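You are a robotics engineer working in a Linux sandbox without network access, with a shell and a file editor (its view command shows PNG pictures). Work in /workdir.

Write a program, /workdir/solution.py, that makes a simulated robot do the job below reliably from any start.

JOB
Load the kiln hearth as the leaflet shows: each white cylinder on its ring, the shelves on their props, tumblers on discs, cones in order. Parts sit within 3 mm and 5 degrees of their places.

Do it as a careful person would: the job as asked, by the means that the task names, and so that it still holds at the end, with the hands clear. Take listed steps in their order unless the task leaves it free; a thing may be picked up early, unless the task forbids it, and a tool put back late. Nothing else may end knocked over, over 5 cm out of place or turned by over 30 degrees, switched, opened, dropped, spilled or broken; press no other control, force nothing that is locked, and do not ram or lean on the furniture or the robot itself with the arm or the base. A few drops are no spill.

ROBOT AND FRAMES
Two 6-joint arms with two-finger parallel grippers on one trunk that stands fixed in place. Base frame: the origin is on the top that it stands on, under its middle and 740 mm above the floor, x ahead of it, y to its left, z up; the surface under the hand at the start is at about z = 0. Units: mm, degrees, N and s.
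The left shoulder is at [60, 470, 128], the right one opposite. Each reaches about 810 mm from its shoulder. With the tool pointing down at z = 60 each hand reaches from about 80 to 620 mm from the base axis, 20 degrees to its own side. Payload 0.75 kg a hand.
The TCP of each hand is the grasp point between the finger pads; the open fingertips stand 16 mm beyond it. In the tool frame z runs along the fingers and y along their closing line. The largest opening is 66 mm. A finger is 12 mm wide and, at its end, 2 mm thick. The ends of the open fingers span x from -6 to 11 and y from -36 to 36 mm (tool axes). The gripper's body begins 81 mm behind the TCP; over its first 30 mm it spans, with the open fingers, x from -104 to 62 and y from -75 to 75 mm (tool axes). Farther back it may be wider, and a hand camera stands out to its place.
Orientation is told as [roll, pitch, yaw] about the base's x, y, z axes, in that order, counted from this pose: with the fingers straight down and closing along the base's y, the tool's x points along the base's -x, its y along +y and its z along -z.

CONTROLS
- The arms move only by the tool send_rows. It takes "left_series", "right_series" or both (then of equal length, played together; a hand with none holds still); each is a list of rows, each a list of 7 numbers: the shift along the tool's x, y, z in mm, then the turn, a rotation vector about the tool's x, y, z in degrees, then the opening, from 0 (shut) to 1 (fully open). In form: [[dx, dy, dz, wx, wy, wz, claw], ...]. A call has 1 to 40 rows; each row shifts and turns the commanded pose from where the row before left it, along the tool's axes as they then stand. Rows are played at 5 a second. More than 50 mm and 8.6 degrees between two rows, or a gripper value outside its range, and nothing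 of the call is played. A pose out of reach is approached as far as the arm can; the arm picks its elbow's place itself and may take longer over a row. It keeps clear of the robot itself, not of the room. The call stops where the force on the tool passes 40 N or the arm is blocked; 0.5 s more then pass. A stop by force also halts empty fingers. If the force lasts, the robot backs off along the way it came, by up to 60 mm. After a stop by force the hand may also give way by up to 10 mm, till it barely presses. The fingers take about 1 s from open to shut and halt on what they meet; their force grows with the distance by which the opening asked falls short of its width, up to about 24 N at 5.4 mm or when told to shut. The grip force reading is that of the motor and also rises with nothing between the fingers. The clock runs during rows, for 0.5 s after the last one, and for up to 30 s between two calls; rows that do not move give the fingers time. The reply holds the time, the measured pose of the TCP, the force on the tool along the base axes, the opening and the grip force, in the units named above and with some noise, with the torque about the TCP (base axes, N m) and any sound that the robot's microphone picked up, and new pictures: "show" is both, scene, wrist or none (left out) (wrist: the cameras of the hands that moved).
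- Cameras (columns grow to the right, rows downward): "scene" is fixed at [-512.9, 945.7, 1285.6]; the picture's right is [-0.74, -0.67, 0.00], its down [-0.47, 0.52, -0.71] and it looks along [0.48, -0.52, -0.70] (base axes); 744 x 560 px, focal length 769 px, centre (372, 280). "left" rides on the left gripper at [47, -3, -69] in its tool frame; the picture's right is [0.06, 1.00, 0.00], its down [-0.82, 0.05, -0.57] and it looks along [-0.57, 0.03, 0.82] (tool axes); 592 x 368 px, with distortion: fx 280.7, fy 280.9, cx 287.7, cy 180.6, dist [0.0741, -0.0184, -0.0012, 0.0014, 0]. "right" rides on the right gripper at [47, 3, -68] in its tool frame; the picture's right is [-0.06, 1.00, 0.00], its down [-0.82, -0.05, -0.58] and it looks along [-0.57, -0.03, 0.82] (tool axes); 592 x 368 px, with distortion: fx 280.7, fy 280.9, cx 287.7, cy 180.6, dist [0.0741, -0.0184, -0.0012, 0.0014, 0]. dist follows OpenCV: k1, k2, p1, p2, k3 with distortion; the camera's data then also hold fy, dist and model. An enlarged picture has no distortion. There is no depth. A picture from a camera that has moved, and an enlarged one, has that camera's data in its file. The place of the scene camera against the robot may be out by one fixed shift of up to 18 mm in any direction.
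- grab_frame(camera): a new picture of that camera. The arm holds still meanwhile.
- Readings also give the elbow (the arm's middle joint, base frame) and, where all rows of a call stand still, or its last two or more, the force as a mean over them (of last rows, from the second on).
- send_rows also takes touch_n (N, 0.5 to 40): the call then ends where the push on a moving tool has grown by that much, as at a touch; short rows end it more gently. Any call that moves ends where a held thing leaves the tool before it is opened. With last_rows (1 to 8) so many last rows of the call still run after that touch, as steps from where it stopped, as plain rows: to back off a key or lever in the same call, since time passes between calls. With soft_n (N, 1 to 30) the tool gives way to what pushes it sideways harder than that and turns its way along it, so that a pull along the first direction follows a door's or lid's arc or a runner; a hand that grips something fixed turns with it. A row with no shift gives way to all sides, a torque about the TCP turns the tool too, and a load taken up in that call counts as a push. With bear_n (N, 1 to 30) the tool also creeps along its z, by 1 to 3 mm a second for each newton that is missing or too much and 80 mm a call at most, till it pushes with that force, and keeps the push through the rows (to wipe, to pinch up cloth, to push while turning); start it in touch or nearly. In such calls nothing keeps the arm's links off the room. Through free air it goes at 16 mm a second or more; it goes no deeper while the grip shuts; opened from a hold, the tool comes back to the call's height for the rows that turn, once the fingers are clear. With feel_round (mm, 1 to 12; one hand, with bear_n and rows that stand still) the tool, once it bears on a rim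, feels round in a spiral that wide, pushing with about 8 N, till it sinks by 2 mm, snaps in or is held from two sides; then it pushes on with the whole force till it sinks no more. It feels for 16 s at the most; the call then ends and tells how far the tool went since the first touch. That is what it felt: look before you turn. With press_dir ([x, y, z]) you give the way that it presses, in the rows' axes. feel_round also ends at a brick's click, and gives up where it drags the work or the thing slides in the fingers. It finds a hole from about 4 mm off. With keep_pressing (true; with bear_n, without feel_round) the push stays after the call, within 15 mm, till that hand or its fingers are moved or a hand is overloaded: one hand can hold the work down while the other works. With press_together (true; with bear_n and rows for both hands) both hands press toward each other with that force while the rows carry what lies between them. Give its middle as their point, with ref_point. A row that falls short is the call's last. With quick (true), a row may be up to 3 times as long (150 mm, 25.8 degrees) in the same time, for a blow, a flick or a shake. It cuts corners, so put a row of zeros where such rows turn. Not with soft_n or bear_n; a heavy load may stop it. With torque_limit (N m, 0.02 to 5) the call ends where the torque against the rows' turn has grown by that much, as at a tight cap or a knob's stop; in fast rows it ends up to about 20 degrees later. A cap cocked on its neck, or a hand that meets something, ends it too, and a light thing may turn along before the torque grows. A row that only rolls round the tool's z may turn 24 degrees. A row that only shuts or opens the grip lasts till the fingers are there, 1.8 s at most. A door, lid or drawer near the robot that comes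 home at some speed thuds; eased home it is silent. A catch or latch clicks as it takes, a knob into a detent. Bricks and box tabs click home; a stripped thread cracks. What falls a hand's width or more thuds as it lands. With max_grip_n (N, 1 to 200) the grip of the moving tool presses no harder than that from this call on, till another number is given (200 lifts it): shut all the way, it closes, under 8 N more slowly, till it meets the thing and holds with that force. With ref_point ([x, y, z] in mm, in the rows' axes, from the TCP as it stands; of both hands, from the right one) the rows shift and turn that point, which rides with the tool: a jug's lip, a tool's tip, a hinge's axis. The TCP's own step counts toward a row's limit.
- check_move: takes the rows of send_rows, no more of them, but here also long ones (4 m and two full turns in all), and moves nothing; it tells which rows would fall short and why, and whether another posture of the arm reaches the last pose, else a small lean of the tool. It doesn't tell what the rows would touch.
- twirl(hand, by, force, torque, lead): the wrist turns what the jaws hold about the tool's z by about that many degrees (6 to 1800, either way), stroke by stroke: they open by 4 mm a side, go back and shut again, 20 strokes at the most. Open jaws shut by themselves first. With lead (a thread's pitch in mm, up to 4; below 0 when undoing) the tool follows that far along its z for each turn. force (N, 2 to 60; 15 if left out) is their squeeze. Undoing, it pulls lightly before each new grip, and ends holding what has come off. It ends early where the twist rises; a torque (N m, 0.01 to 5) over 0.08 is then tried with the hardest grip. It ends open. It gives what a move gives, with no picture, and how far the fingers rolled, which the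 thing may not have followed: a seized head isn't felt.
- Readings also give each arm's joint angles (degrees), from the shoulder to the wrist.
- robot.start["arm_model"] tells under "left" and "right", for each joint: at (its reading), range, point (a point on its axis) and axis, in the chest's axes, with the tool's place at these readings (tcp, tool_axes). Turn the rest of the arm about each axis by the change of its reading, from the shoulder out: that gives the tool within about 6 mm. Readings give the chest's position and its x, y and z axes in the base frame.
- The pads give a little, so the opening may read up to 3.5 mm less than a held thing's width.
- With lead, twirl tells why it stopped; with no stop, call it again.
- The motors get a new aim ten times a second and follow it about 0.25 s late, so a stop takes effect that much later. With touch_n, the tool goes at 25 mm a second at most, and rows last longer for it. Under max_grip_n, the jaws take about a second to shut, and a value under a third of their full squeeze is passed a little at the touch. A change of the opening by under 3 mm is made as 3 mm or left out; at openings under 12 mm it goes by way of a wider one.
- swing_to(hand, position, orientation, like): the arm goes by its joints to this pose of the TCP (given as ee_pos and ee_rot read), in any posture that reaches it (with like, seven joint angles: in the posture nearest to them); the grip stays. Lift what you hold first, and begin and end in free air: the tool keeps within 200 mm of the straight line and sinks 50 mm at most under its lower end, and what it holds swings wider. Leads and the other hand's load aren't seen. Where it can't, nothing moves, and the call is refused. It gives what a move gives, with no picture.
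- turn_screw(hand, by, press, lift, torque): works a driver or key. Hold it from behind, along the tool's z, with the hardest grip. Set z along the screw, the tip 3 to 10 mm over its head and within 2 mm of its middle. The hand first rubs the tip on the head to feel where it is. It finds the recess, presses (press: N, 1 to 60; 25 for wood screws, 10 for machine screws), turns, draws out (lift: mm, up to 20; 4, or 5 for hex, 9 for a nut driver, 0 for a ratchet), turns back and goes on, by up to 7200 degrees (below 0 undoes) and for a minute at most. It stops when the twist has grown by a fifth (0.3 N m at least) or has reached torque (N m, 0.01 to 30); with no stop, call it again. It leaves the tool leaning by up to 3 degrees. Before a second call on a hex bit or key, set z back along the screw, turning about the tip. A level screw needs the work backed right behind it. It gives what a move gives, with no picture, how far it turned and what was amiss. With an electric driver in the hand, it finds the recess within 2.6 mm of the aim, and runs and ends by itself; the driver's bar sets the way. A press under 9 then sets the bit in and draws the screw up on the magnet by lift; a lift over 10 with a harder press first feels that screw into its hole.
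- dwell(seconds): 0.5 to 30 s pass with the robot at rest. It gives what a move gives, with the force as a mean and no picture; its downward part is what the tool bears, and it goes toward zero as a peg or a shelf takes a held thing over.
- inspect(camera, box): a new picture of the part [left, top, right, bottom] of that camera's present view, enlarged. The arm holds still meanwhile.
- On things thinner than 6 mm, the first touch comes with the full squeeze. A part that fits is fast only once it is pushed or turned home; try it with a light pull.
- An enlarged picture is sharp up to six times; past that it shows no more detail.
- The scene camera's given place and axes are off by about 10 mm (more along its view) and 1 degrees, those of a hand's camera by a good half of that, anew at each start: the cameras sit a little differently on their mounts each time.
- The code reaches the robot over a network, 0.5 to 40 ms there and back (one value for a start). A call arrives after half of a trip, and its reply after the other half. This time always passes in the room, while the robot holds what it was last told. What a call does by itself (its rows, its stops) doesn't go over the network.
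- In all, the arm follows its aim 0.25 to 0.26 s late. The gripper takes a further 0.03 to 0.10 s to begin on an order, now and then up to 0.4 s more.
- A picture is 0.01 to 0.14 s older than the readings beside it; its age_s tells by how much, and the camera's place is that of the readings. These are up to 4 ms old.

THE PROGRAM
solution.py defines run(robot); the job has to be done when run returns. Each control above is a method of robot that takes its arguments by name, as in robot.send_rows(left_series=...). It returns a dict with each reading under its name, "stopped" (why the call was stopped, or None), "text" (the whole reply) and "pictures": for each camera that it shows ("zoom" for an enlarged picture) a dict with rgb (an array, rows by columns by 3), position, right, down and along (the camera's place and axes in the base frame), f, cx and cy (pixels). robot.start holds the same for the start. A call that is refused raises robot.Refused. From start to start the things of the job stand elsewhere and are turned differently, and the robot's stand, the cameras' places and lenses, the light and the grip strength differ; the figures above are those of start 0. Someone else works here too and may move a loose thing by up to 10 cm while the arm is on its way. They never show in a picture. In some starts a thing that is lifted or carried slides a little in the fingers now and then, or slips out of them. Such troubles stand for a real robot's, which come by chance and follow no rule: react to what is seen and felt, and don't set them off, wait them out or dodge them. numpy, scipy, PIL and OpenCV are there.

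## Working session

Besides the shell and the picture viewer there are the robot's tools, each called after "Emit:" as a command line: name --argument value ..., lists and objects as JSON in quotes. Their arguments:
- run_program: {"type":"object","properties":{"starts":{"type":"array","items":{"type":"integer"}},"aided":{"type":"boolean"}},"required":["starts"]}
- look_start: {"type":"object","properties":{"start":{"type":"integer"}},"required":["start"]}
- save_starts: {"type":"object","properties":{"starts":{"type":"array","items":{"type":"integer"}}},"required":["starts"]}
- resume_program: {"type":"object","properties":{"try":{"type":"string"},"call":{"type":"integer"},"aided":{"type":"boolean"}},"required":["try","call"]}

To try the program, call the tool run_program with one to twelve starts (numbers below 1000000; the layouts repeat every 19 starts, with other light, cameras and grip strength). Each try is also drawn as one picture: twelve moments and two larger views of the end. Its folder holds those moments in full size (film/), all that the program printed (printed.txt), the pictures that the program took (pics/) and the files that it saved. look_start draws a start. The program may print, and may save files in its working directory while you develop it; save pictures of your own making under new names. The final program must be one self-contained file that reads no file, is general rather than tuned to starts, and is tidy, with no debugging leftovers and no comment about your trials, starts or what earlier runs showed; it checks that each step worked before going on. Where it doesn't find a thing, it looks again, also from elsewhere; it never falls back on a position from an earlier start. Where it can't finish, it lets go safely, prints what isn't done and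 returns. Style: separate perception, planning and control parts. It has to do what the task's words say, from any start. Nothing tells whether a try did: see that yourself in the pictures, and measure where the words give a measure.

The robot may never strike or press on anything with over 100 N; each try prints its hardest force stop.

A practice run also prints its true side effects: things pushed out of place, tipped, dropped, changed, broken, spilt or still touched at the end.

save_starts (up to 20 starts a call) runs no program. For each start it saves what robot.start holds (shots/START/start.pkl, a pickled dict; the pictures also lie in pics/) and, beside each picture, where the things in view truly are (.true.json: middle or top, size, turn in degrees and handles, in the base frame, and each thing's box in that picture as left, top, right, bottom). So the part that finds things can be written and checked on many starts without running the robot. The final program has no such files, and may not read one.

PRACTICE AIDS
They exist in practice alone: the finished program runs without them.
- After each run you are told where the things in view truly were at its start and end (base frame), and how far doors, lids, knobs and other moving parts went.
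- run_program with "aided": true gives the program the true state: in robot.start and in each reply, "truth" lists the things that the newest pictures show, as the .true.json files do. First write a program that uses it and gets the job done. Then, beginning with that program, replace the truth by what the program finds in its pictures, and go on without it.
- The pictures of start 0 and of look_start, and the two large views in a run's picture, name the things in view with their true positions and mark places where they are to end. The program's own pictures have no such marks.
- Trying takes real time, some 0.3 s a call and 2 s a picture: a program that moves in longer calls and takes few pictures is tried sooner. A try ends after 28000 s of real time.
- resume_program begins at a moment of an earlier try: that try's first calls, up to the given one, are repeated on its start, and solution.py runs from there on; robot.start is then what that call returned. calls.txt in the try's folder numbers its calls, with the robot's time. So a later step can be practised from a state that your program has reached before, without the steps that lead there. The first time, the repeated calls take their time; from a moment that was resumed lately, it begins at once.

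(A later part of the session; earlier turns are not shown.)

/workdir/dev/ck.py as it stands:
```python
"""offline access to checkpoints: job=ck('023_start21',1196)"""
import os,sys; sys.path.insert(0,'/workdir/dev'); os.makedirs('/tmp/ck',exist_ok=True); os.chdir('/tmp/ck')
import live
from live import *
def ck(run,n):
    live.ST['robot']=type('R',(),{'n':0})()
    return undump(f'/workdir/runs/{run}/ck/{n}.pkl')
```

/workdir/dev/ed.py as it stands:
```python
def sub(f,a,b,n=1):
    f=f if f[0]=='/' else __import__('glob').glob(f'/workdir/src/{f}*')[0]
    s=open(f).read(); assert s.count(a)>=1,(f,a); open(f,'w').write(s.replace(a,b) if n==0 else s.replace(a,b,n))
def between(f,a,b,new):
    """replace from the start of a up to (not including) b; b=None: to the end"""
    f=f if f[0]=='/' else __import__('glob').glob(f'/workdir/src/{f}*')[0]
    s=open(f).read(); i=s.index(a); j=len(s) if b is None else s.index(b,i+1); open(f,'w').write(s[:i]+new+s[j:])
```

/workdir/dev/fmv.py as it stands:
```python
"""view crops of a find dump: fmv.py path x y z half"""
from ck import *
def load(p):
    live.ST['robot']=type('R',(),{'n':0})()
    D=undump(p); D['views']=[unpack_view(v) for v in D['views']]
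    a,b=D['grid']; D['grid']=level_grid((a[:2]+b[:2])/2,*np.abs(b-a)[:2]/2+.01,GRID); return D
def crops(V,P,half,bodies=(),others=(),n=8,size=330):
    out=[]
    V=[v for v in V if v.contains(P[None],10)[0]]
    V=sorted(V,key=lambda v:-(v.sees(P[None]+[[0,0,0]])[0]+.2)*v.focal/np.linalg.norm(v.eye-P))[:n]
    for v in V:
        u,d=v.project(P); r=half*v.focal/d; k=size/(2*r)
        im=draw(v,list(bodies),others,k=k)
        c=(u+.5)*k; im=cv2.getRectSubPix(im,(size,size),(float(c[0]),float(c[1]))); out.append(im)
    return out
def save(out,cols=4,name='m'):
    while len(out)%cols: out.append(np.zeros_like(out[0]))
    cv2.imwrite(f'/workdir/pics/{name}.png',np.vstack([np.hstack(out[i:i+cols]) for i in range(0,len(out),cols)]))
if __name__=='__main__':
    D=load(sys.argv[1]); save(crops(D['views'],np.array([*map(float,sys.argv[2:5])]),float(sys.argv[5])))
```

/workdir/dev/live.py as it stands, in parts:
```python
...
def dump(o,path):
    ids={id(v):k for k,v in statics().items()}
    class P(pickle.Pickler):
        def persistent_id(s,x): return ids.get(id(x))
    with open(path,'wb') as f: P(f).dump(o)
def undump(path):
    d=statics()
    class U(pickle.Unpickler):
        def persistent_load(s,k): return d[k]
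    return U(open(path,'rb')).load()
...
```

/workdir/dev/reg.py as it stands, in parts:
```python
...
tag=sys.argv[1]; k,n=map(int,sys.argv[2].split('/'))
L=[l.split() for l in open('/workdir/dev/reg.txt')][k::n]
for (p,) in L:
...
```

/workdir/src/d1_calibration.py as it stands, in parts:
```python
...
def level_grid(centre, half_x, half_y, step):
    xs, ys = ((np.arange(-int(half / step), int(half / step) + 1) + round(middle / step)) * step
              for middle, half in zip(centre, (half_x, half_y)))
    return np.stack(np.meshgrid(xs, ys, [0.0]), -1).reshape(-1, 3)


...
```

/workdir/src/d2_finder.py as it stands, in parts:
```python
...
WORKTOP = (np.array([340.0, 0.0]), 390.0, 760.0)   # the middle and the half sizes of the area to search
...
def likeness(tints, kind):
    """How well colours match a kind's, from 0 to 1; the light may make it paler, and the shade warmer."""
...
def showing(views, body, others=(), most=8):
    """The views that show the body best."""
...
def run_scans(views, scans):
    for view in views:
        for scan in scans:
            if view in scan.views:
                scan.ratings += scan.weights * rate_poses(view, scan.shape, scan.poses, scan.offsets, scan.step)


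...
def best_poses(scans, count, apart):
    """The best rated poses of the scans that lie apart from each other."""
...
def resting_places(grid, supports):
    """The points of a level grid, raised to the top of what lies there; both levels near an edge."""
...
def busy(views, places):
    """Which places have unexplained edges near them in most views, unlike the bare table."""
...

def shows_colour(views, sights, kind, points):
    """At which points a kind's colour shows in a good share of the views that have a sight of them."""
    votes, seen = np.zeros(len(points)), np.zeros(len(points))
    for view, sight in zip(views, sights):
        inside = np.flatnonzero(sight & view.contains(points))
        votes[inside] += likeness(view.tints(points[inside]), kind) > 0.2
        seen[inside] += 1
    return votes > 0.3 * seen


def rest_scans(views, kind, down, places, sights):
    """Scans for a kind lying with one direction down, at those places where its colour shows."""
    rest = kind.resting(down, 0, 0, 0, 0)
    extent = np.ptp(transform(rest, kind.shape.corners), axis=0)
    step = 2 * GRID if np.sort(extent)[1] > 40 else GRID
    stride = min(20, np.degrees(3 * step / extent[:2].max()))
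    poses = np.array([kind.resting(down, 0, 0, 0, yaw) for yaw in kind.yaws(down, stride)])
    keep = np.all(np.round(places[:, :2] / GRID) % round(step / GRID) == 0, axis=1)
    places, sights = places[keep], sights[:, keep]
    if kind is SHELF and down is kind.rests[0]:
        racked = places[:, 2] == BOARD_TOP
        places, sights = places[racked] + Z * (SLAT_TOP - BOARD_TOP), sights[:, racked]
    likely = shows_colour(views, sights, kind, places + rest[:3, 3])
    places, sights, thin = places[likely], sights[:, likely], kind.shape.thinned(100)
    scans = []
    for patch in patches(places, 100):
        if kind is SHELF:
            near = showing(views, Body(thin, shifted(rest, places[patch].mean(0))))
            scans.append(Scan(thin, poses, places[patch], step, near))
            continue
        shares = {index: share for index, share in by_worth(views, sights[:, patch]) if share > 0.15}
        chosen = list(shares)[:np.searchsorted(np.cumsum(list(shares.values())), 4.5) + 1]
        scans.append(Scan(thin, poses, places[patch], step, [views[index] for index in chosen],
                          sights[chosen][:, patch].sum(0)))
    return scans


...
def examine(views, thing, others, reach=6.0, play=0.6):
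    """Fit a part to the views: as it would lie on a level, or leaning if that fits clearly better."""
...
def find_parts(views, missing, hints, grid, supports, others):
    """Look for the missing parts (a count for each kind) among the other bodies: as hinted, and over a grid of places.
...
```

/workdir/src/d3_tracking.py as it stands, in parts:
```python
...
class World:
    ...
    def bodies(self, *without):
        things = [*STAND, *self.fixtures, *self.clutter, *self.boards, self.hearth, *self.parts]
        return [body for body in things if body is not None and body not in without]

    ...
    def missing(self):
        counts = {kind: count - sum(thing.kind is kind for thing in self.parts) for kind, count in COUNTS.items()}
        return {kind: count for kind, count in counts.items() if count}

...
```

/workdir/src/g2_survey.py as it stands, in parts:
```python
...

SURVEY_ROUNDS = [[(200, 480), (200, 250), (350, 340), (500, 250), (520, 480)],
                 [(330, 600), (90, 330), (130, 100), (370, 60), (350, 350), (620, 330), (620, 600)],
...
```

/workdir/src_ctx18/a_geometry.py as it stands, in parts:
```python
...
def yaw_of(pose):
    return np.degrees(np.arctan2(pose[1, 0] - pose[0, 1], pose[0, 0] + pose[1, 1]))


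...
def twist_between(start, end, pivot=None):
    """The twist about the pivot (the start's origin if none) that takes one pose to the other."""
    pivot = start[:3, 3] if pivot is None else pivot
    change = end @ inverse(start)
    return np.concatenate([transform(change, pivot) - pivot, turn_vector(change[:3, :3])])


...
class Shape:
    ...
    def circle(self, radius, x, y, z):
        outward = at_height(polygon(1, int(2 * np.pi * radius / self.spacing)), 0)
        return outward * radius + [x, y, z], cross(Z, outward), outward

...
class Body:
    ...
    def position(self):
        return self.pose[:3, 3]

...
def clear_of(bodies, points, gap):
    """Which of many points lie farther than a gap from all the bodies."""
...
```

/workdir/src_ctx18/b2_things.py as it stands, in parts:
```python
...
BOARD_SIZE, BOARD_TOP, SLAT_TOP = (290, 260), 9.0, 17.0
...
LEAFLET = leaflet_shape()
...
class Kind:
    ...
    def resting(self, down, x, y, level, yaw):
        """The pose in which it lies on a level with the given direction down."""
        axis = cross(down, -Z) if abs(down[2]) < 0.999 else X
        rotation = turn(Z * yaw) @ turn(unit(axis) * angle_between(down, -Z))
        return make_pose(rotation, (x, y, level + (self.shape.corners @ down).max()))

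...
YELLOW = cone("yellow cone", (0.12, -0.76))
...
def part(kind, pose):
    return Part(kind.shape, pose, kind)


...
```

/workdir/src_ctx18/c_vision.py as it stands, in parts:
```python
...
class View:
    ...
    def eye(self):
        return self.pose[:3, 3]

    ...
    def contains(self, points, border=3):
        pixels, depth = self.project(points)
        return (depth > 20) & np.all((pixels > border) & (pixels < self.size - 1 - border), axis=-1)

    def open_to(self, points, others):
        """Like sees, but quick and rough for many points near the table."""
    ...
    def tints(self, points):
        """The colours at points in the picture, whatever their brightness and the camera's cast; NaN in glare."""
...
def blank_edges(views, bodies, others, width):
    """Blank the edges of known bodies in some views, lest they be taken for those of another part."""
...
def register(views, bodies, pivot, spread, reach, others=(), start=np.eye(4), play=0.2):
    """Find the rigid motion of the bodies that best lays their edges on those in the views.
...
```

View /workdir/pics/m.png

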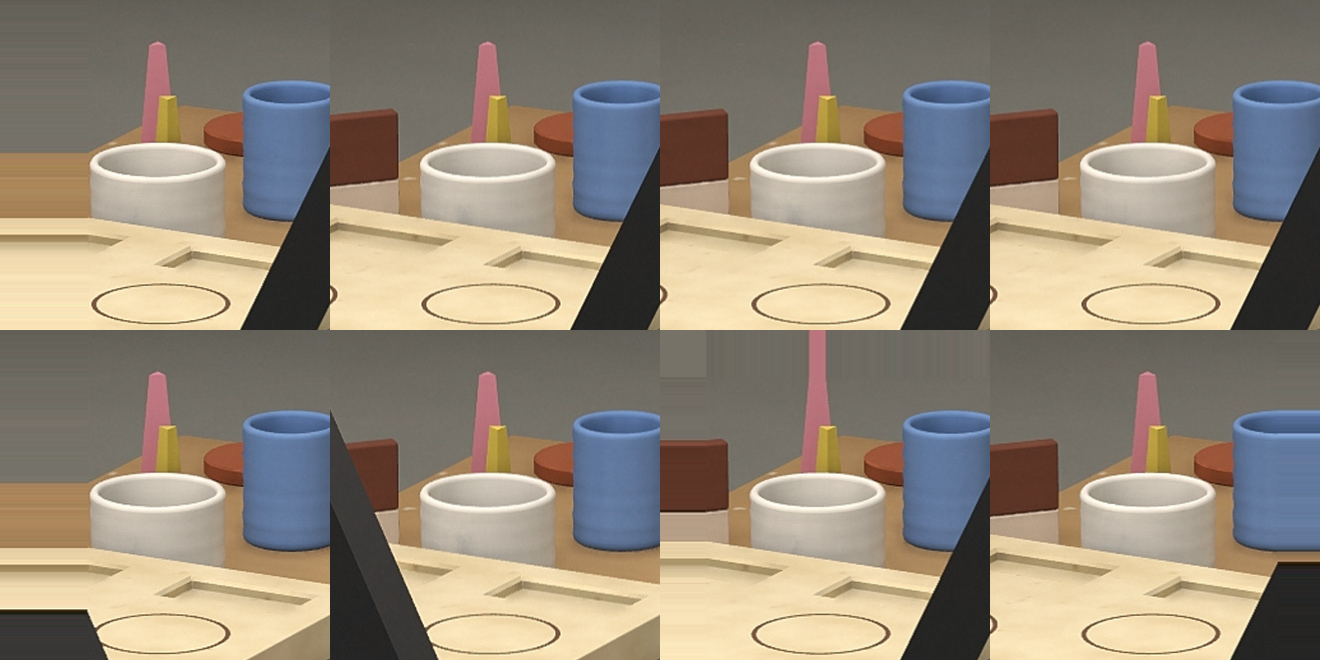

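```bash
cd /workdir/dev && cat > v4.py <<'EOF'
from fmv import *
D=load('/workdir/runs/062_start385/fm/303_find.pkl'); w=D['world']; V=D['views']; known=w.bodies(*w.clutter)
print([k.name for k in w.missing],[ (b.position.round(),np.ptp(b.corners,axis=0).round()) for b in w.clutter])
best=None
for yaw in range(0,120,10):
    th=part(YELLOW,YELLOW.resting(YELLOW.rests[0],409,-205,BOARD_TOP,yaw))
    c=examine(V,th,known)
    if best is None or c.fit.merit>best.fit.merit: best=c
c=best; th=c.part; print(c.part.position,c.fit.support,c.fit.evidence,c.likeness,c.blending)
for v in showing(V,th,known,12):
    f=register([v],[th],th.position,(3,3,1,.3,.3,1),4,known,play=.6); print(v.eye.round(),round(v.focal),f'{f.support:.2f}/{f.expected:.0f}',twist_between(np.eye(4),f.shift,th.position)[:3])
H=[v for v in V if np.linalg.norm(v.eye-th.position)<800]
save(crops(H,th.position,70,[th],known,size=330))
places=resting_places(D['grid'],w.supports); places=places[clear_of([b for b in known if b not in w.supports],places+4*Z,0)]
near=lambda P: (np.linalg.norm(P[:,:2]-th.position[:2],axis=1)<6).sum()
print(near(places)); blank_edges(V,known,(),2.5); places=places[busy(V,places+10*Z)]; print(near(places))
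sights=np.array([v.open_to(places+20*Z,[b for b in known if b.shape is LEAFLET]) for v in V])
sc=rest_scans(V,YELLOW,YELLOW.rests[0],places,sights); print(sum(near(s.offsets+s.poses[0,:3,3]) for s in sc))
run_scans(V,sc)
for p in best_poses(sc,10,12): print(p[:3,3],yaw_of(p))
P=th.position[None]
for v in V:
    if v.contains(P)[0]: print(v.eye.round(), v.open_to(P,[])[0], v.open_to(P,known)[0], likeness(v.tints(P),YELLOW).round(2))
EOF
python v4.py; grep -n "def sees" -A32 ../src/c_vision.py | head -80
```

```text
['yellow cone'] [(array([0., 0., 0.]), array([210., 190.,  92.]))]
[ 408.83 -206.2    39.01] 0.7310859654241053 242.23217031338797 0.881200857022308 0.029853418730917344
[ 305. -278.  361.] 585 0.71/46 [0.47 0.39 0.1 ]
[-710. 1924.  713.] 4616 0.76/49 [-0.06  0.05 -0.01]
[ 305. -278.  361.] 585 0.73/32 [0.41 0.26 0.06]
[ 223. -344.  397.] 585 0.43/8 [0.41 0.59 0.04]
[-710. 1924.  713.] 4616 0.77/49 [-0.05  0.09 -0.02]
[-710. 1924.  713.] 4616 0.78/49 [-0.05  0.09 -0.02]
[-710. 1924.  713.] 4616 0.75/49 [-0.08  0.12 -0.04]
[-710. 1924.  713.] 4616 0.75/49 [-0.08  0.07 -0.02]
[-710. 1924.  713.] 4616 0.76/49 [-0.08  0.11 -0.03]
[-710. 1924.  713.] 4583 0.74/49 [-0.07  0.09 -0.03]
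[-710. 1924.  713.] 4583 0.73/49 [-0.01 -0.    0.02]
13
13
0
[ 456. -291.   39.] 100.0
[345. 591.  30.] 20.0
[318. 516.  30.] 59.99999999999999
[381. 603.  30.] 40.0
[357. 570.  30.] 20.0
[375. 540.  30.] 40.0
[270. 603.  30.] 100.0
[258. 603.  30.] 0.0
[339. 579.  30.] 40.0
[324. 528.  30.] 40.0
[ 238. -217.  396.] False False [0.02]
[ 305. -278.  361.] True True [0.91]
[-710. 1924.  713.] True False [0.02]
[-710. 1924.  713.] True False [0.02]
[-710. 1924.  713.] True False [0.02]
[-710. 1924.  713.] True False [0.02]
[-710. 1924.  713.] True False [0.02]
[-710. 1924.  713.] True False [0.02]
[-710. 1924.  713.] True False [0.02]
[-710. 1924.  713.] True False [0.02]
[-710. 1924.  713.] True False [0.02]
114:    def sees(self, points, others=(), margin=1.0):
115-        seen = self.contains(points)
116-        for body in [*self.blockers, *others]:
117-            if seen.any():
118-                seen[seen] = ~body.hides(points[seen] + 2.5 * margin * unit(self.eye - points[seen]), self.eye, margin)
119-        return seen
120-
121-    def tints(self, points):
122-        """The colours at points in the picture, whatever their brightness and the camera's cast; NaN in glare."""
123-        if not len(points):
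124-            return np.zeros((0, 2))
125-        columns, rows = np.round(self.project(points)[0]).astype(int).T
126-        rgb = sum(self.rgb[rows + i, columns + j].astype(np.float32) for i in (-1, 1) for j in (-1, 1))
127-        logs = np.log(rgb / 4 + 8)
128-        return np.where(rgb[:, 1:2] > 4 * 232, np.nan, logs[:, [0, 2]] - logs[:, [1]] - self.neutral)
129-
130-    def edge_normals(self, points, tangents):
131-        """Pixels of edge points, the edges' normals in the picture, and the pixels moved per mm of shift."""
132-        pixels, depth = self.project(points)
133-        step = unit(self.project(points + 0.1 * tangents)[0] - pixels)
134-        normals = step[..., ::-1] * [1, -1]
135-        inward = -dot(normals, pixels - self.centre)[..., None] / self.focal
136-        gain = np.concatenate([normals, inward], -1) * (self.focal / np.maximum(depth, 1.0))[..., None]
137-        return pixels, normals, gain @ self.pose[:3, :3].T
138-
139-    def edge_strength(self, pixels, normals):
140-        """How strongly the colour changes along the normals (and not across them) at rows of pixels."""
141-        nx, ny = normals[:, :1], normals[:, 1:]
142-        xx, xy, yy = np.moveaxis(sample(self.tensor, pixels) * TENSOR_UNIT, -1, 0)
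143-        across = nx * nx * xx + 2 * nx * ny * xy + ny * ny * yy
144-        return np.sqrt(np.maximum(4 * across - 3 * (xx + yy), 0))
145-
146-
```

View /workdir/pics/m.png

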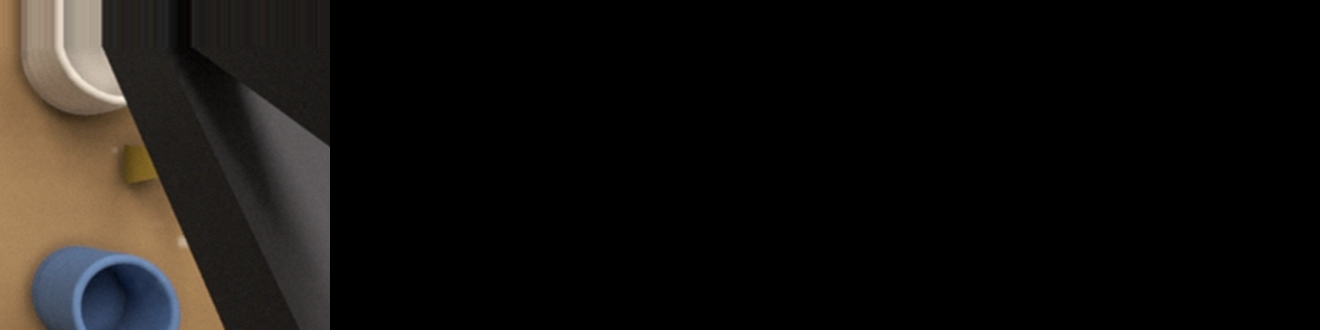

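```bash
cd /workdir/dev && ls /workdir/runs/*/fm/*_find.pkl | wc -l; cat > cov.py <<'EOF'
from fmv import *
import glob
import matplotlib
EOF
cat > cov.py <<'EOF'
from fmv import *
import glob
out=[]
for p in sys.argv[1:]:
    D=load(p); V=[v for v in D['views'] if v.focal<1500 and v.eye[2]<600]
    g=level_grid(*WORKTOP,10)+30*Z
    eyes={}
    for v in V:
        k=tuple(v.eye.round(-1)); eyes[k]=eyes.get(k,False)|v.open_to(g,[b for b in D['world'].bodies() if b.shape is LEAFLET])
    n=sum(e.astype(int) for e in eyes.values())
    xs=np.unique(g[:,0]); ys=np.unique(g[:,1])
    im=np.zeros((len(xs),len(ys),3),np.uint8)
    col=np.array([(0,0,255),(0,160,255),(0,255,255),(0,255,0),(0,160,0),(0,100,0)]+[(0,60,0)]*10,np.uint8)
    im[len(xs)-1-np.searchsorted(xs,g[:,0]),len(ys)-1-np.searchsorted(ys,g[:,1])]=col[n]
    im=cv2.resize(im,None,fx=4,fy=4,interpolation=0)
    for b in D['world'].bodies():
        c=b.corners; u=np.c_[(ys[-1]-c[:,1])*.4,(xs[-1]-c[:,0])*.4].astype(np.int32); cv2.polylines(im,[cv2.convexHull(u)],True,(255,0,0),1)
    for k in eyes: cv2.circle(im,(int((ys[-1]-k[1])*.4),int((xs[-1]-k[0])*.4)),3,(0,0,0),-1)
    out.append(im)
save(out,2)
EOF
python cov.py /workdir/runs/062_start{385,395,318,1053}/fm/1[0-3]?_find.pkl /workdir/runs/062_start385/fm/{212,303}_find.pkl; ls /workdir/runs/062_start*/fm/1[0-3]?_find.pkl; grep -n "def viewpoints" -A25 ../src/e1_routes.py; grep -n "def tiles" -A14 ../src/*.py
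```

```text
273
/workdir/runs/062_start1042/fm/120_find.pkl
/workdir/runs/062_start1053/fm/122_find.pkl
/workdir/runs/062_start1055/fm/122_find.pkl
/workdir/runs/062_start1098/fm/117_find.pkl
/workdir/runs/062_start318/fm/124_find.pkl
/workdir/runs/062_start366/fm/121_find.pkl
/workdir/runs/062_start385/fm/121_find.pkl
/workdir/runs/062_start395/fm/122_find.pkl
81:def viewpoints(model, target, distances, slants):
82-    """The postures in which the hand's camera is aimed at the target; slants count from the vertical."""
83-    cameras = []
84-    for slant, bearing, spin in itertools.product(slants, range(0, 360, 30), range(0, 360, 30)):
85-        rotation = turn(Z * bearing) @ turn(Y * (180 + slant)) @ turn(Z * spin)
86-        cameras += [make_pose(rotation, target - distance * rotation[:, 2]) for distance in distances]
87-    joints = model.joints(np.array(cameras) @ inverse(model.mount))
88-    return joints[(joint_room(joints) > 6) & (np.abs(joints[:, 3]) < 80)]
89-
90-
91-def watching_postures(model, start, thing, direction, obstacles):
92-    """Postures, the best first, from which a hand's camera sees a part freely and crosswise to a direction."""
93-    postures = viewpoints(model, thing.position, (270, 350), (40, 55, 70))
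94-    eyes, which = np.unique(model.camera(postures)[:, :3, 3].round(-1), axis=0, return_inverse=True)
95-    points = transform(thing.pose, thing.shape.samples[::3, :3]) + thing.shape.bounds[1] / 3 * Z
96-    unseen = np.array([np.any([body.hides(points, eye, 2.0) for body in obstacles], axis=0).mean() for eye in eyes])
97-    costs = (4 * unseen + (unit(eyes - thing.position) @ direction) ** 2)[which.ravel()] + travel(start, postures) / 300
98-    postures = postures[np.argsort(costs)[:min(60, (unseen[which] < 0.6).sum())]]
99-    return postures[arm_clearance(model, postures, WIDEST, [*obstacles, thing], limit=55) >= 55]
100-
101-
102-def hidden(model, posture, points, eye):
103-    """Which of the points an arm in a posture hides from an eye."""
104-    return np.any([body.hides(points, eye, 5.0) for body in arm_bodies(model.frames(posture), WIDEST)], axis=0)
105-
106-
../src/d1_calibration.py:34:    def tiles(self, split):
../src/d1_calibration.py-35-        """The whole picture as split x split enlarged views."""
../src/d1_calibration.py-36-        size = self.size / split
../src/d1_calibration.py-37-        return [self.view_of_box([*size * (i, j), *size * (i + 1, j + 1)]) for i in range(split) for j in range(split)]
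../src/d1_calibration.py-38-
../src/d1_calibration.py-39-
../src/d1_calibration.py-40-class SceneCamera(Camera):
../src/d1_calibration.py-41-    DRIFT = np.diag(np.repeat([0.8, 0.05], 3) ** 2)   # the covariance of its error, once it is calibrated
../src/d1_calibration.py-42-
../src/d1_calibration.py-43-    def __init__(self, robot, arms):
../src/d1_calibration.py-44-        super().__init__(robot, "scene", arms)
../src/d1_calibration.py-45-        self.given = self.pose = camera_pose(robot.start["pictures"]["scene"])
../src/d1_calibration.py-46-
../src/d1_calibration.py-47-    def is_low_over(self, point):
../src/d1_calibration.py-48-        """Whether it sees a point so flatly that it can hardly tell a height from a distance."""
```

View /workdir/pics/m.png

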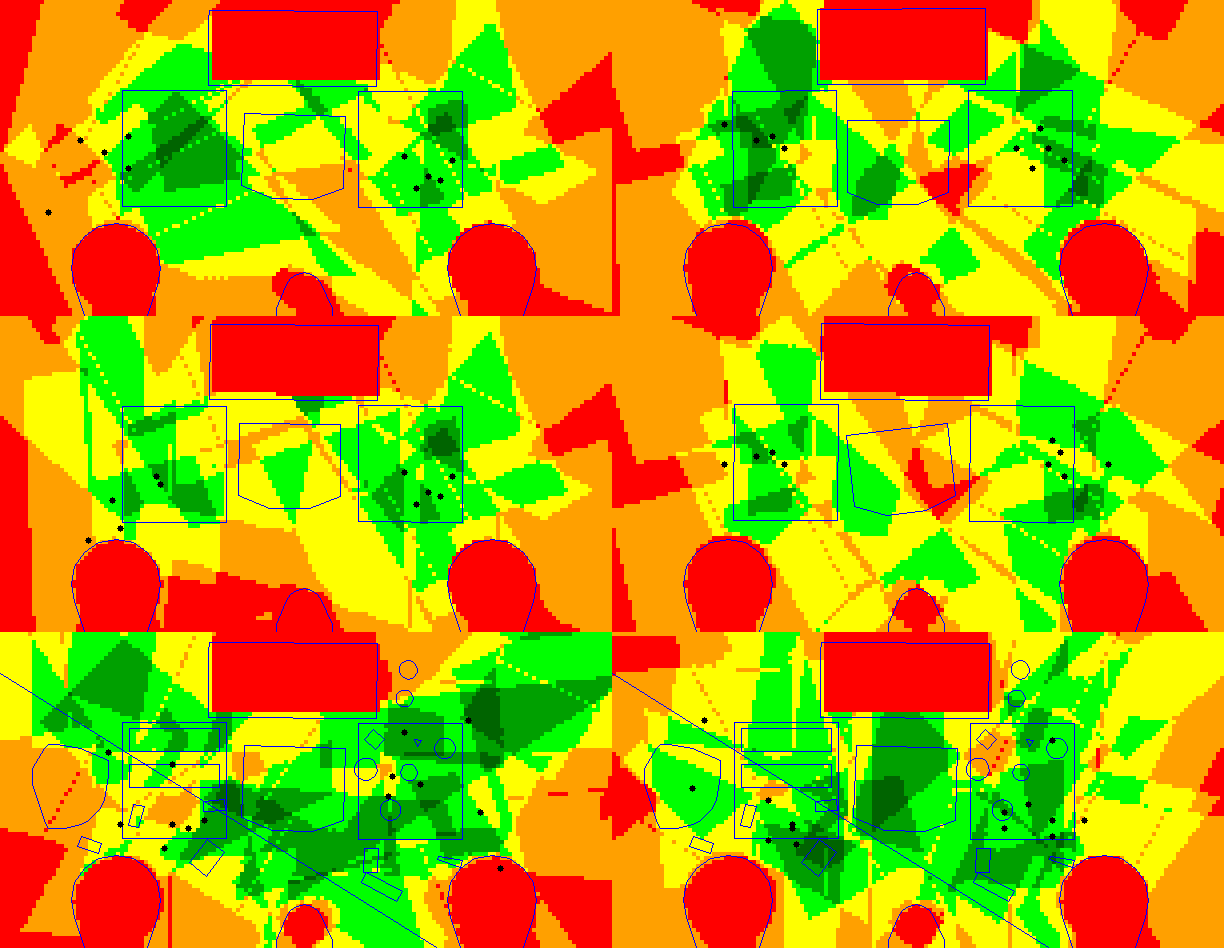

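```bash
cd /workdir/dev && ls /workdir/runs/062_start*/fm/1[0-3]?_find.pkl > reg0.txt; python - <<'EOF'
import glob,os,re
L=[]
for p in sorted(glob.glob('/workdir/runs/*/fm/*_find.pkl')):
    s=os.path.getsize(p); L.append((p,s))
import collections
print(collections.Counter(p.split('/')[3][:3] for p,s in L))
print([(p.split('runs/')[1],s//1000000) for p,s in L if s>12e6][:80])
EOF
head -30 ../src/a_geometry.py; cat ed.py; grep -n "def dump_search" -A14 live.py; df -h /workdir | tail -1
```

```text
Counter({'038': 123, '052': 53, '062': 28, '056': 18, '051': 13, '055': 10, '045': 8, '054': 8, '046': 6, '044': 3, '042': 1, '048': 1, '053': 1})
[]
"""Load the kiln hearth as the leaflet shows.

Sections: geometry, models of the things and of the robot, perception, planning, control, the job.
Lengths are in mm and angles in degrees. A pose is a 4 x 4 matrix; a twist is a shift followed by a
rotation vector, both along the base axes.
"""
import contextlib
import copy
import itertools
from collections import Counter
from dataclasses import dataclass, replace
from functools import cached_property, lru_cache

import cv2
import numpy as np
from scipy.cluster.hierarchy import fcluster, linkage
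from scipy.optimize import least_squares
from scipy.spatial import ConvexHull, KDTree
from scipy.spatial.transform import Rotation

# ======================================================================================================
# Geometry
# ======================================================================================================

X, Y, Z = np.eye(3)
NEXT, PREVIOUS = np.array([[1, 2, 0], [2, 0, 1]])


def unit(v):
    v = np.asarray(v, float)
def sub(f,a,b,n=1):
    f=f if f[0]=='/' else __import__('glob').glob(f'/workdir/src/{f}*')[0]
    s=open(f).read(); assert s.count(a)>=1,(f,a); open(f,'w').write(s.replace(a,b) if n==0 else s.replace(a,b,n))
def between(f,a,b,new):
    """replace from the start of a up to (not including) b; b=None: to the end"""
    f=f if f[0]=='/' else __import__('glob').glob(f'/workdir/src/{f}*')[0]
    s=open(f).read(); i=s.index(a); j=len(s) if b is None else s.index(b,i+1); open(f,'w').write(s[:i]+new+s[j:])
73:def dump_search(name,views,world,**more):
74-    d=ST.get('fmdir','fm'); os.makedirs(d,exist_ok=True)
75-    dump(dict(views=[pack_view(v) for v in views],world=world,truth=truth_now(),**more),f'{d}/{ST["robot"].n+ST["base"]}_{name}.pkl')
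76-G['dump_search']=dump_search
77-def force_drops(p,seed,first=0):
78-    rng=np.random.default_rng(seed); send=Arm.send; raise_part=Handler.raise_part; D={'left':None,'n':{}}
79-    def raising(h):
80-        k=h.slot.name; D['left']=None
81-        if rng.random()<p and D['n'].get(k,0)<1 and PLAN.index(h.slot)>=first:
82-            D['left']=rng.uniform(40,200) if rng.random()<0.7 else rng.uniform(200,400); D['h']=h
83-        return raise_part(h)
84-    def sending(arm,rows):
85-        if D['left'] is not None and arm.holding and D['h'].arm is arm and D['h'].grip is not None:
86-            s=np.cumsum([np.linalg.norm(r[:3]) for r in rows])
87-            if s[-1]>D['left'] and max(np.linalg.norm(r[:3]) for r in rows)>6:
/dev/vda        252G   21G   61G  26% /
```

```bash
cd /workdir/dev && cat > mk.py <<'EOF'
from fmv import *
import glob
seen={}
for p in sorted(glob.glob('/workdir/runs/0[56]*/fm/*_find.pkl'),reverse=True):
    live.ST['robot']=type('R',(),{'n':0})()
    try: D=undump(p)
    except Exception as e: print('bad',p); continue
    a,b=D['grid']; w=D['world']
    if abs(b-a)[1]>1000: print(p,len(D['views']),len(w.loose),len(w.loaded),sum(w.missing.values()))
EOF
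python mk.py
```

```text
/workdir/runs/062_start395/fm/122_find.pkl 57 0 0 18
/workdir/runs/062_start385/fm/549_find.pkl 73 16 1 1
/workdir/runs/062_start385/fm/458_find.pkl 57 16 1 1
/workdir/runs/062_start385/fm/303_find.pkl 73 17 0 1
/workdir/runs/062_start385/fm/212_find.pkl 73 17 0 1
/workdir/runs/062_start385/fm/2086_find.pkl 73 0 17 1
/workdir/runs/062_start385/fm/1503_find.pkl 73 7 10 1
/workdir/runs/062_start385/fm/1306_find.pkl 57 8 9 1
/workdir/runs/062_start385/fm/1235_find.pkl 73 8 9 1
/workdir/runs/062_start385/fm/121_find.pkl 57 0 0 18
/workdir/runs/062_start366/fm/121_find.pkl 56 0 0 18
/workdir/runs/062_start318/fm/124_find.pkl 60 0 0 18
/workdir/runs/062_start1098/fm/204_find.pkl 71 17 0 1
/workdir/runs/062_start1098/fm/117_find.pkl 55 0 0 18
/workdir/runs/062_start1055/fm/213_find.pkl 73 16 0 2
/workdir/runs/062_start1055/fm/122_find.pkl 57 0 0 18
/workdir/runs/062_start1053/fm/122_find.pkl 58 0 0 18
/workdir/runs/062_start1042/fm/120_find.pkl 56 0 0 18
/workdir/runs/056_start395/fm/686_find.pkl 73 9 8 1
/workdir/runs/056_start395/fm/208_find.pkl 73 16 0 2
/workdir/runs/054_start355/fm/1957_find.pkl 58 2 15 1
/workdir/runs/054_start355/fm/1885_find.pkl 74 2 15 1
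/workdir/runs/054_start355/fm/1793_find.pkl 74 2 15 1
/workdir/runs/054_start355/fm/1701_find.pkl 58 2 15 1
/workdir/runs/054_start355/fm/1629_find.pkl 74 2 15 1
/workdir/runs/054_start355/fm/1537_find.pkl 74 2 15 1
/workdir/runs/052_start355/fm/214_find.pkl 74 15 0 3
/workdir/runs/052_start355/fm/2049_find.pkl 74 2 15 1
/workdir/runs/052_start355/fm/1957_find.pkl 58 2 15 1
/workdir/runs/052_start355/fm/1885_find.pkl 74 2 15 1
/workdir/runs/052_start355/fm/1793_find.pkl 74 2 15 1
/workdir/runs/052_start355/fm/1701_find.pkl 58 2 15 1
/workdir/runs/052_start355/fm/1629_find.pkl 74 2 15 1
/workdir/runs/052_start355/fm/1537_find.pkl 74 2 15 1
/workdir/runs/052_start355/fm/1433_find.pkl 58 2 15 1
/workdir/runs/052_start355/fm/1361_find.pkl 74 2 15 1
/workdir/runs/052_start342/fm/208_find.pkl 73 17 0 1
/workdir/runs/051_start338/fm/220_find.pkl 77 15 0 3
/workdir/runs/051_start328/fm/213_find.pkl 73 17 0 1
```

```bash
cd /workdir/dev && cat > reg2.py <<'EOF'
"""finder regression: reg2.py tag k/n -> pickles of what is found"""
from fmv import *
import pickle
tag=sys.argv[1]; k,n=map(int,sys.argv[2].split('/'))
L=[l.strip() for l in open('/workdir/dev/reg.txt')][k::n]
os.makedirs('/tmp/reg',exist_ok=True)
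for p in L:
    D=load(p); w=D['world']; V=D['views']; old=list(w.loose); w.parts=[t for t in w.parts if t not in old]; w.forgotten=[]
    t=time.process_time()
    found=find_parts(V,w.missing,[],D['grid'],w.supports,w.bodies(*w.clutter))
    name=p.split('runs/')[1].replace('/fm/','_')
    pickle.dump(dict(t=time.process_time()-t,need=sum(w.missing.values()),found=[(c.part.kind.name,c.part.position,c.fit.support,c.plain) for c in found]),open(f'/tmp/reg/{name}.{tag}','wb'))
EOF
cat > regc.py <<'EOF'
import pickle,glob,sys,numpy as np
a,b=sys.argv[1:3]
for p in sorted(glob.glob(f'/tmp/reg/*.{a}')):
    try: A=pickle.load(open(p,'rb')); B=pickle.load(open(p[:-len(a)]+b,'rb'))
    except FileNotFoundError: continue
    only=lambda P,Q:[f'{n}{x.round()}{s:.2f}' for n,x,s,_ in P['found'] if not any(m==n and np.linalg.norm(x-y)<5 for m,y,_,_ in Q['found'])]
    print(p[9:-len(a)-10],A['need'],*[f"{len(R['found'])}/{sum(f[3] for f in R['found'])} {R['t']:.0f}s" for R in (A,B)],'only',a,*only(A,B),'| only',b,*only(B,A))
EOF
cp reg0.txt reg.txt; for f in 062_start385/fm/212 062_start385/fm/303 062_start1098/fm/204 062_start1055/fm/213 056_start395/fm/208 052_start355/fm/214 052_start342/fm/208 051_start338/fm/220 051_start328/fm/213; do echo /workdir/runs/${f}_find.pkl >> reg.txt; done
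(python reg2.py old 0/2 & python reg2.py old 1/2; wait); python regc.py old old
```

```text
Still running in the background as job /tmp/bash_jobs.1000/8c64e2d8e0ff (pid 29370).
```

```bash
cd /workdir/dev && python - <<'EOF'
from ed import *
between('d2','def shows_colour','def rest_scans','''def shows_colour(views, sights, kind, points):
    """At which points a kind's colour shows to a good share of the eyes that have a sight of them."""
    tallies = {}
    for view, sight in zip(views, sights):
        inside = np.flatnonzero(sight & view.contains(points))
        votes, seen = tallies.setdefault(tuple(view.eye.round(-1)), np.zeros((2, len(points)), np.float32))
        votes[inside] += likeness(view.tints(points[inside]), kind) > 0.2
        seen[inside] += 1
    return sum(votes / seen.clip(1) - 0.35 * (seen > 0) for votes, seen in tallies.values()) > 0


''')
sub('g2','[(200, 480), (200, 250), (350, 340), (500, 250), (520, 480)]','[(200, 480), (200, 250), (330, 110), (350, 340), (500, 250), (520, 480)]')
EOF
python regc.py old old
```

```text
062_start1042_120 18 18/18 64s 18/18 64s only old | only old
062_start1053_122 18 18/18 68s 18/18 68s only old | only old
062_start1055_122 18 17/16 119s 17/16 119s only old | only old
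062_start1098_117 18 18/17 400s 18/17 400s only old | only old
062_start318_124 18 18/18 56s 18/18 56s only old | only old
062_start366_121 18 18/18 99s 18/18 99s only old | only old
062_start385_121 18 17/17 135s 17/17 135s only old | only old
062_start385_212 18 17/17 150s 17/17 150s only old | only old
```

```bash
cd /workdir/dev && python regc.py old old; ps aux | grep reg2 | head
```

```text
051_start328_213 18 18/17 124s 18/17 124s only old | only old
052_start342_208 18 18/18 67s 18/18 67s only old | only old
056_start395_208 18 18/18 82s 18/18 82s only old | only old
062_start1042_120 18 18/18 64s 18/18 64s only old | only old
062_start1053_122 18 18/18 68s 18/18 68s only old | only old
062_start1055_122 18 17/16 119s 17/16 119s only old | only old
062_start1055_213 18 18/18 100s 18/18 100s only old | only old
062_start1098_117 18 18/17 400s 18/17 400s only old | only old
062_start1098_204 18 18/18 78s 18/18 78s only old | only old
062_start318_124 18 18/18 56s 18/18 56s only old | only old
062_start366_121 18 18/18 99s 18/18 99s only old | only old
062_start385_121 18 17/17 135s 17/17 135s only old | only old
062_start385_212 18 17/17 150s 17/17 150s only old | only old
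062_start385_303 18 18/16 175s 18/16 175s only old | only old
062_start395_122 18 18/18 73s 18/18 73s only old | only old
agent    30231  0.0  0.0   4320  2696 ?        S    10:13   0:00 grep reg2
```

```bash
cd /workdir/dev && (python reg2.py new 0/2 & (sleep 100; python reg2.py new 1/2); wait); python regc.py old new
```

```text
Still running in the background as job /tmp/bash_jobs.1000/0770ee926179 (pid 30251).
```

```bash
cd /workdir && cat src/g3_handling.py | cut -c1-150
```

```text
# ======================================================================================================
# Control: picking and placing, guided by the cameras
# ======================================================================================================

NUDGES = np.vstack([np.zeros((2, 3)), at_height(polygon(0.8, 3), 0)])   # of the aim, on each try at a recess
HELD_UP = 4.5                              # by so much more than friction explains, an arm has met something
IN_HAND = (1.2, 0.3, 1.2, 0.5, 1.0, 0.7)   # the spread of a held part's pose, along the tool's axes


class Handler:
    """Carries out one transfer."""

    def __init__(self, cell, transfer, slot, anew):
        self.cell, self.world, self.transfer, self.slot = cell, cell.world, transfer, slot
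        self.delicate = anew or slot.depth == SOCKET_DEPTH or cell.scene.is_low_over(transfer.goal[:3, 3])
        self.arm, self.thing = transfer.arm, transfer.thing
        self.camera, self.calibrated = cell.cameras[self.arm], self.arm.model
        self.witness = cell.scene            # the camera that gives a second view of the placing
        self.width, self.opening = float(transfer.grasp.widths), float(transfer.grasp.openings)
        self.origin = self.thing.pose
        self.grip = self.first_grip = None   # the tool's pose in the frame of the part, while that is held
        self.mishap = None                   # where the tool was when trouble came

    @property
    def others(self):
        return self.world.bodies(self.thing)

    def lose(self, thing, why):
        self.world.forget(thing)
        raise Lost(f"the {thing.kind.name} {why}", thing.position)

    def check_surroundings(self, spot):
        """Make sure that the loose parts round a spot are still where they were."""
        near = [other for other in self.world.loose
                if other is not self.thing and np.linalg.norm(other.position - spot) < 200]
        if near:
            points = np.vstack([other.corners for other in near])
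            views = [self.camera.view(points, 1.1), self.cell.scene.view(points, 1.1)]
            for other in near:
                if not still_there(views, other, self.world.bodies(other)):
                    self.lose(other, "is no longer where it was")

    def sight_resting(self, views, reach):
        """Measure the part; as the level that it rests on is known, an error of height is the arm's."""
        arm, thing = self.arm, self.thing
        fit = fit_resting(views, thing, self.others, reach)
        found = part(thing.kind, fit.shift @ thing.pose)
        log(f"   sight {twist_between(thing.pose, found.pose)} sup {fit.support:.2f} ev {fit.evidence:.0f}"); snap("sight", views, [found], self.other
        if fit.support < 0.4 and fit.expected > 25:
            self.lose(thing, "is not where it should be")
        thing.pose, thing.sure = seated(found), thing.sure or fit.support > 0.66
        if np.linalg.norm(turn_vector(fit.shift[:3, :3])) > 30 and thing.kind.turns:
            raise Trouble(f"the {thing.kind.name} is turned otherwise than it seemed")
        arm.model = arm.model.moved(make_pose(position=thing.position - found.position))

    def close_up(self, padding=1.4):
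        return [self.camera.view(self.thing.corners, padding)]

    def approach(self):
        """Bring the open fingers round the part; returns the grasp in the part's frame."""
        arm, thing, cell = self.arm, self.thing, self.cell
        grip = inverse(thing.pose) @ self.transfer.tool
        cell.make_way(arm)
        arm.asked_opening = self.opening
        cell.go(arm, arm.model.joints(lookout(arm.model, self.transfer.tool, self.opening, cell.obstacles(arm))))
        self.sight_resting(self.close_up(1.8), 8.0)
        self.check_surroundings(thing.position)
        if Relief(self.others).hand_room((thing.pose @ grip)[None], self.opening)[0] < 0.6 * TIGHTEST:
            raise Trouble(f"there is no room for that grasp on the {thing.kind.name}")
        up = way_out(thing.pose @ grip)
        arm.glide(shifted(thing.pose @ grip, HOVER * up), 20.0)
        self.sight_resting(self.close_up(), 4.0)
        arm.settle(shifted(thing.pose @ grip, HOVER * up), 1.2)
        arm.glide(shifted(thing.pose @ grip, 4 * up), 10.0)
        self.sight_resting(self.close_up(), 3.0)
        arm.settle(shifted(thing.pose @ grip, 4 * up), 0.9)
        if (arm.tool - thing.pose @ grip)[:3, 3] @ up > 4 + HELD_UP:
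            raise Trouble(f"something holds the hand up on its way to the {thing.kind.name}")
        arm.glide(thing.pose @ grip, 3.0, free=False)
        log("   at grasp", twist_between(thing.pose @ grip, arm.tool))  # dev
        return grip

    def grasp(self):
        """Shut the fingers on the part, and measure where that has left it."""
        arm, thing, grip = self.arm, self.thing, self.approach()
        arm.set_fingers(0)
        log(f"   gap {arm.opening:.1f} of {self.width:.1f}", twist_between(thing.pose @ grip, arm.tool))  # dev
        if not arm.holding or not -4.5 < arm.opening - self.width < (4.0 if thing.kind in CONES else 1.5):
            raise Trouble(f"the fingers did not close squarely on the {thing.kind.name}")
        across, closing = arm.tool[:3, :2].T
        centring = closing * (closing @ twist_between(thing.pose @ grip, arm.tool)[:3])
        righting = motion(np.append(centring, across * self.transfer.skew), transform(arm.tool, PADS))
        centred = Body(thing.shape, righting @ thing.pose)
        views = self.close_up()
        fit = register(views, [centred], centred.position, (0.7, 0.7, 0.3, 0.5, 0.5, 1.5), 1.5, self.others)
        log(f"   closed {twist_between(np.eye(4), inverse(arm.tool) @ fit.shift @ arm.tool, 9 * Z)} sup {fit.support:.2f} ev {fit.evidence:.0f}"); sna
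        self.origin = thing.pose = fit.shift @ centred.pose
        self.grip = self.first_grip = inverse(thing.pose) @ arm.tool

    def push(self):
        """Push the part along with the fingertips, step by step and only while it yields."""
        arm, thing, shift = self.arm, self.thing, self.transfer.goal[:3, 3] - self.thing.position
        grip = self.approach()
        start = thing.pose @ grip
        for tool in straight_line(start, shifted(start, shift), 10.0)[1:]:
            arm.glide(tool, 4.0, free=False)
            log("   pushing", twist_between(tool, arm.tool)[:3], arm.force)  # dev
            if (tool - arm.tool)[:3, 3] @ unit(shift) > 5.5:
                break
        arm.back_off(-6 * unit(shift))
        thing.pose = shifted(thing.pose, (arm.tool - start)[:3, 3] * [1, 1, 0])
        self.lose(thing, "was pushed aside")

    def raise_part(self):
        self.move_part(shifted(self.thing.pose, HOVER * Z), 9.0)
        self.arm.model = self.calibrated
        self.sight_held(self.close_up())

    def track(self):
        self.thing.pose = self.arm.tool @ inverse(self.grip)

    def move_part(self, pose, stride, within=None, free=True):
        """Take the held part in a straight line to a pose, and settle it there if a tolerance is given."""
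        try:
            self.arm.glide(pose @ self.grip, stride, free)
            if within:
                self.arm.settle(pose @ self.grip, within)
        finally:
            self.track()

    def sight_held(self, views):
        arm, thing = self.arm, self.thing
        if not arm.holding:
            raise Trouble(f"the {thing.kind.name} slipped out")
        self.track()
        fit = fit_held(views, thing, arm.tool, self.first_grip, self.others)
        snap("held", views, [Body(thing.shape, fit.shift @ thing.pose)], self.others)  # dev
        self.adopt(fit)
        return fit

    def adopt(self, fit):
        """Take over a fit of the held part, if the pictures bear it out."""
        if fit.support > 0.4:
            self.thing.pose = fit.shift @ self.thing.pose
            self.grip = inverse(self.thing.pose) @ self.arm.tool

    def look_over_load(self):
        """Views of the part from the hand and from afar, lined up with the load; and the arm's error's covariance."""
        arm, world, pivot = self.arm, self.world, transform(self.arm.tool, PADS)
        load, others = world.load, world.bodies(*world.load)
        near = [*self.close_up(), self.camera.view(np.vstack([body.corners for body in load]), 1.0)]
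        place = part(self.thing.kind, world.target(self.slot))
        afar = [self.witness.view(np.vstack([self.thing.corners, place.corners]), 1.2)]
        fit = line_up(near, load, pivot, self.camera.DRIFT, 2.5, others)
        arm.model = arm.model.moved(inverse(fit.shift))
        check = line_up(afar, load, pivot, self.witness.DRIFT, 2.5, others)
        log(f"   drift {twist_between(np.eye(4), fit.shift, pivot)} sup {fit.support:.2f} ev {fit.evidence:.0f} scene {twist_between(np.eye(4), check.
        if max(fit.support, check.support) < 0.3 and fit.expected > 100:
            raise Shifted("the hearth is no longer where it was")
        if self.slot.depth and self.slot.bases:   # a socket leaves so little play that its plaque is measured each time
            plaque = world.loaded[self.slot.bases[0]]
            found = register(near, [plaque], plaque.position, (1, 1, 0.1, 0.05, 0.05, 1), 3.0, world.bodies(plaque))
            log(f"   plaque {twist_between(np.eye(4), found.shift, plaque.position)} {found.support:.2f}/{found.evidence:.0f}")  # dev
            if found.support > 0.5:
                plaque.pose = found.shift @ plaque.pose
                line_up(afar, [plaque], pivot, (0.4, 0.4, 0.4, 0.02, 0.02, 0.02), 1.0, world.bodies(plaque))
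        blank_edges([near[0], *afar], load, others, 0.8)
        return near[:1], afar, doubt(fit, self.camera.DRIFT)

    def sight_over_load(self):
        """Measure the held part against the load: with the hand's camera, and then what that leaves open from afar."""
        near, afar, spread = self.look_over_load()
        spread = spread + doubt(self.sight_held(near), tool_spread(self.arm.tool, IN_HAND))
        fit = fit_from_afar(afar, self.thing, transform(self.arm.tool, PADS), spread, self.others)
        log(f"   afar {twist_between(np.eye(4), fit.shift, fit.pivot)} {fit.support:.2f}/{fit.evidence:.0f}")  # dev
        self.adopt(fit)

    def bring_above(self, goals):
        """Carry the part over the best of the goals; returns that goal and the height from which to let go."""
        arm, thing, relief = self.arm, self.thing, Relief(self.others)
        for _ in range(4):
            goal, drop = plan_placing(arm, thing, self.width, goals, relief)
            above = shifted(goal, HOVER * Z)
            if np.linalg.norm(twist_between(thing.pose, above)) < 10:
                return goal, drop
            self.cell.make_way(arm)
            self.cell.go(arm, arm.model.joints(above @ self.grip), thing)
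            self.sight_held(self.close_up())
        raise Trouble(f"the {thing.kind.name} keeps moving in the fingers")

    def lower(self, pose, depth):
        """Bring the part down to a pose: without pressing on a level, and into a recess while it goes on sinking."""
        def height():
            return self.thing.position[2] - pose[2, 3]

        if not depth:
            self.move_part(shifted(pose, 0.007 * self.thing.shape.bounds[1] * Z), 3.0, free=False)
        before = np.inf
        while depth and 1.2 < height() < before - 0.7:
            before = height()
            self.move_part(shifted(pose, max(before - 4.5, -2.0) * Z), 3.0, free=False)

    def has_arrived(self, pose, depth, slack):
        """Whether the held part is near enough to a pose to be let go."""
        across, height, angle = map(np.linalg.norm, np.split(twist_between(pose, self.thing.pose), [2, 3]))
        if depth:
            return angle < 3 * slack and across < 2 * slack and height < 0.4 * depth
        return angle < 3 * slack and across < slack and height < 3 * slack

    def set_down(self, pose, depth, slack):
        """Settle the part just over a pose and lower it; again, but for a socket, if friction has led it astray."""
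        for growth in (1.0,) if depth == SOCKET_DEPTH else (1.0, 1.15, 1.3):
            self.move_part(shifted(pose, (depth + 2.8) * Z), 5.0, 0.6 * slack)
            above = twist_between(pose, self.thing.pose)  # dev
            if self.thing.position[2] - pose[2, 3] > depth + 5.3:   # something is in the way
                log("   in the way", above)  # dev
                break
            self.lower(pose, depth)
            log("   lowered", above[:3], twist_between(pose, self.thing.pose), self.arm.force)  # dev
            if self.has_arrived(pose, depth, growth * slack):
                break

    def aim(self, goal, final):
        """Measure the held part; returns the goal, brought up to date."""
        if not final:
            self.sight_held(self.close_up())
            return goal
        self.sight_over_load()
        return nearest_symmetry(self.thing.kind, self.world.target(self.slot), goal)

    def place(self, goals, final):
        """Set the part down at one of the goals, let go once it is seen there, and see where it has come to rest."""
        depth, slack = (self.slot.depth, 0.9) if final else (0.0, 2.0)
        for attempt, nudge in enumerate(NUDGES):
            goal, drop = self.bring_above(goals)
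            if not final:
                self.check_surroundings(goal[:3, 3])
            elif self.delicate:
                self.witness = self.cell.post_watch(self.arm, self.thing, goal)
                log("   witness", self.witness.name)  # dev
            for height in (12, 5) if depth == SOCKET_DEPTH else (12,):
                self.move_part(shifted(self.aim(goal, final), (drop + depth + height) * Z), 10.0)
            goal = self.aim(goal, final)
            self.set_down(shifted(goal, drop * Z + nudge * (depth > 0)), depth, slack)
            goal = self.aim(goal, final)
            log("   at goal", twist_between(shifted(goal, drop * Z), self.thing.pose))  # dev
            if self.has_arrived(shifted(goal, drop * Z), depth, slack * (1.9 + 0.3 * attempt)):
                return self.release(goal, final)
            self.lift()
        raise Trouble(f"the {self.thing.kind.name} does not go into its place")

    def straighten(self, goal):
        """Set a part right where it lies, with its riders in it."""
        self.set_down(self.aim(goal, True), 0.0, 0.7)
        self.release(goal, True)

    def release(self, goal, final):
        self.let_go(goal)
        self.sight_resting(sum(self.look_over_load()[:2], []) if final else self.close_up(), 5.0)

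    def lift(self):
        self.arm.back_off(HOVER * Z)
        self.track()

    def let_go(self, goal):
        self.arm.set_fingers(self.opening)
        self.thing.pose, self.grip = goal, None
        self.arm.back_off(HOVER * way_out(self.arm.tool))

    def put_aside(self):
        """Get rid of the held part: on a free spot, or where it was taken, or else on whatever lies under it."""
        thing, relief = self.thing, Relief(self.others)
        self.lift()
        for downs in (thing.kind.rests[:1], thing.kind.rests, None):
            goals = relay_poses(thing.kind, relief, self.world, thing.position, downs) if downs else self.origin[None]
            try:
                return self.place(goals, False)
            except Trouble as trouble:
                log("   put aside:", trouble)  # dev
                if self.grip is None:
                    raise
                if not self.arm.holding:
                    return self.recover()
        with contextlib.suppress(Trouble):
            self.arm.back_off(Z * (relief.height(thing.corners) - thing.corners[:, 2]).max())
        self.track()
        self.let_go(thing.pose)
        self.lose(thing, "had to be let go")

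    def recover(self):
        """After trouble, leave the hand empty and clear of the part."""
        arm = self.arm
        if self.grip is not None and arm.holding and not self.world.riders(self.thing):
            return self.put_aside()
        if arm.holding:
            arm.set_fingers(self.opening)
        if self.grip is not None:
            self.track()
        arm.back_off(HOVER * way_out(arm.tool))
        if self.grip is not None:
            self.lose(self.thing, "slipped out")

    def run(self):
        try:
            if not self.width:
                return self.push()
            self.grasp()
            if self.world.riders(self.thing):
                return self.straighten(self.transfer.goal)
            self.raise_part()
            self.place(self.transfer.goal[None], self.transfer.final)
        except Trouble as trouble:
            log("TROUBLE", trouble)  # dev
            self.mishap = self.arm.tool[:3, 3]
            self.recover()
            raise
        finally:
            self.arm.model = self.calibrated
            self.cell.make_way(self.arm)
```

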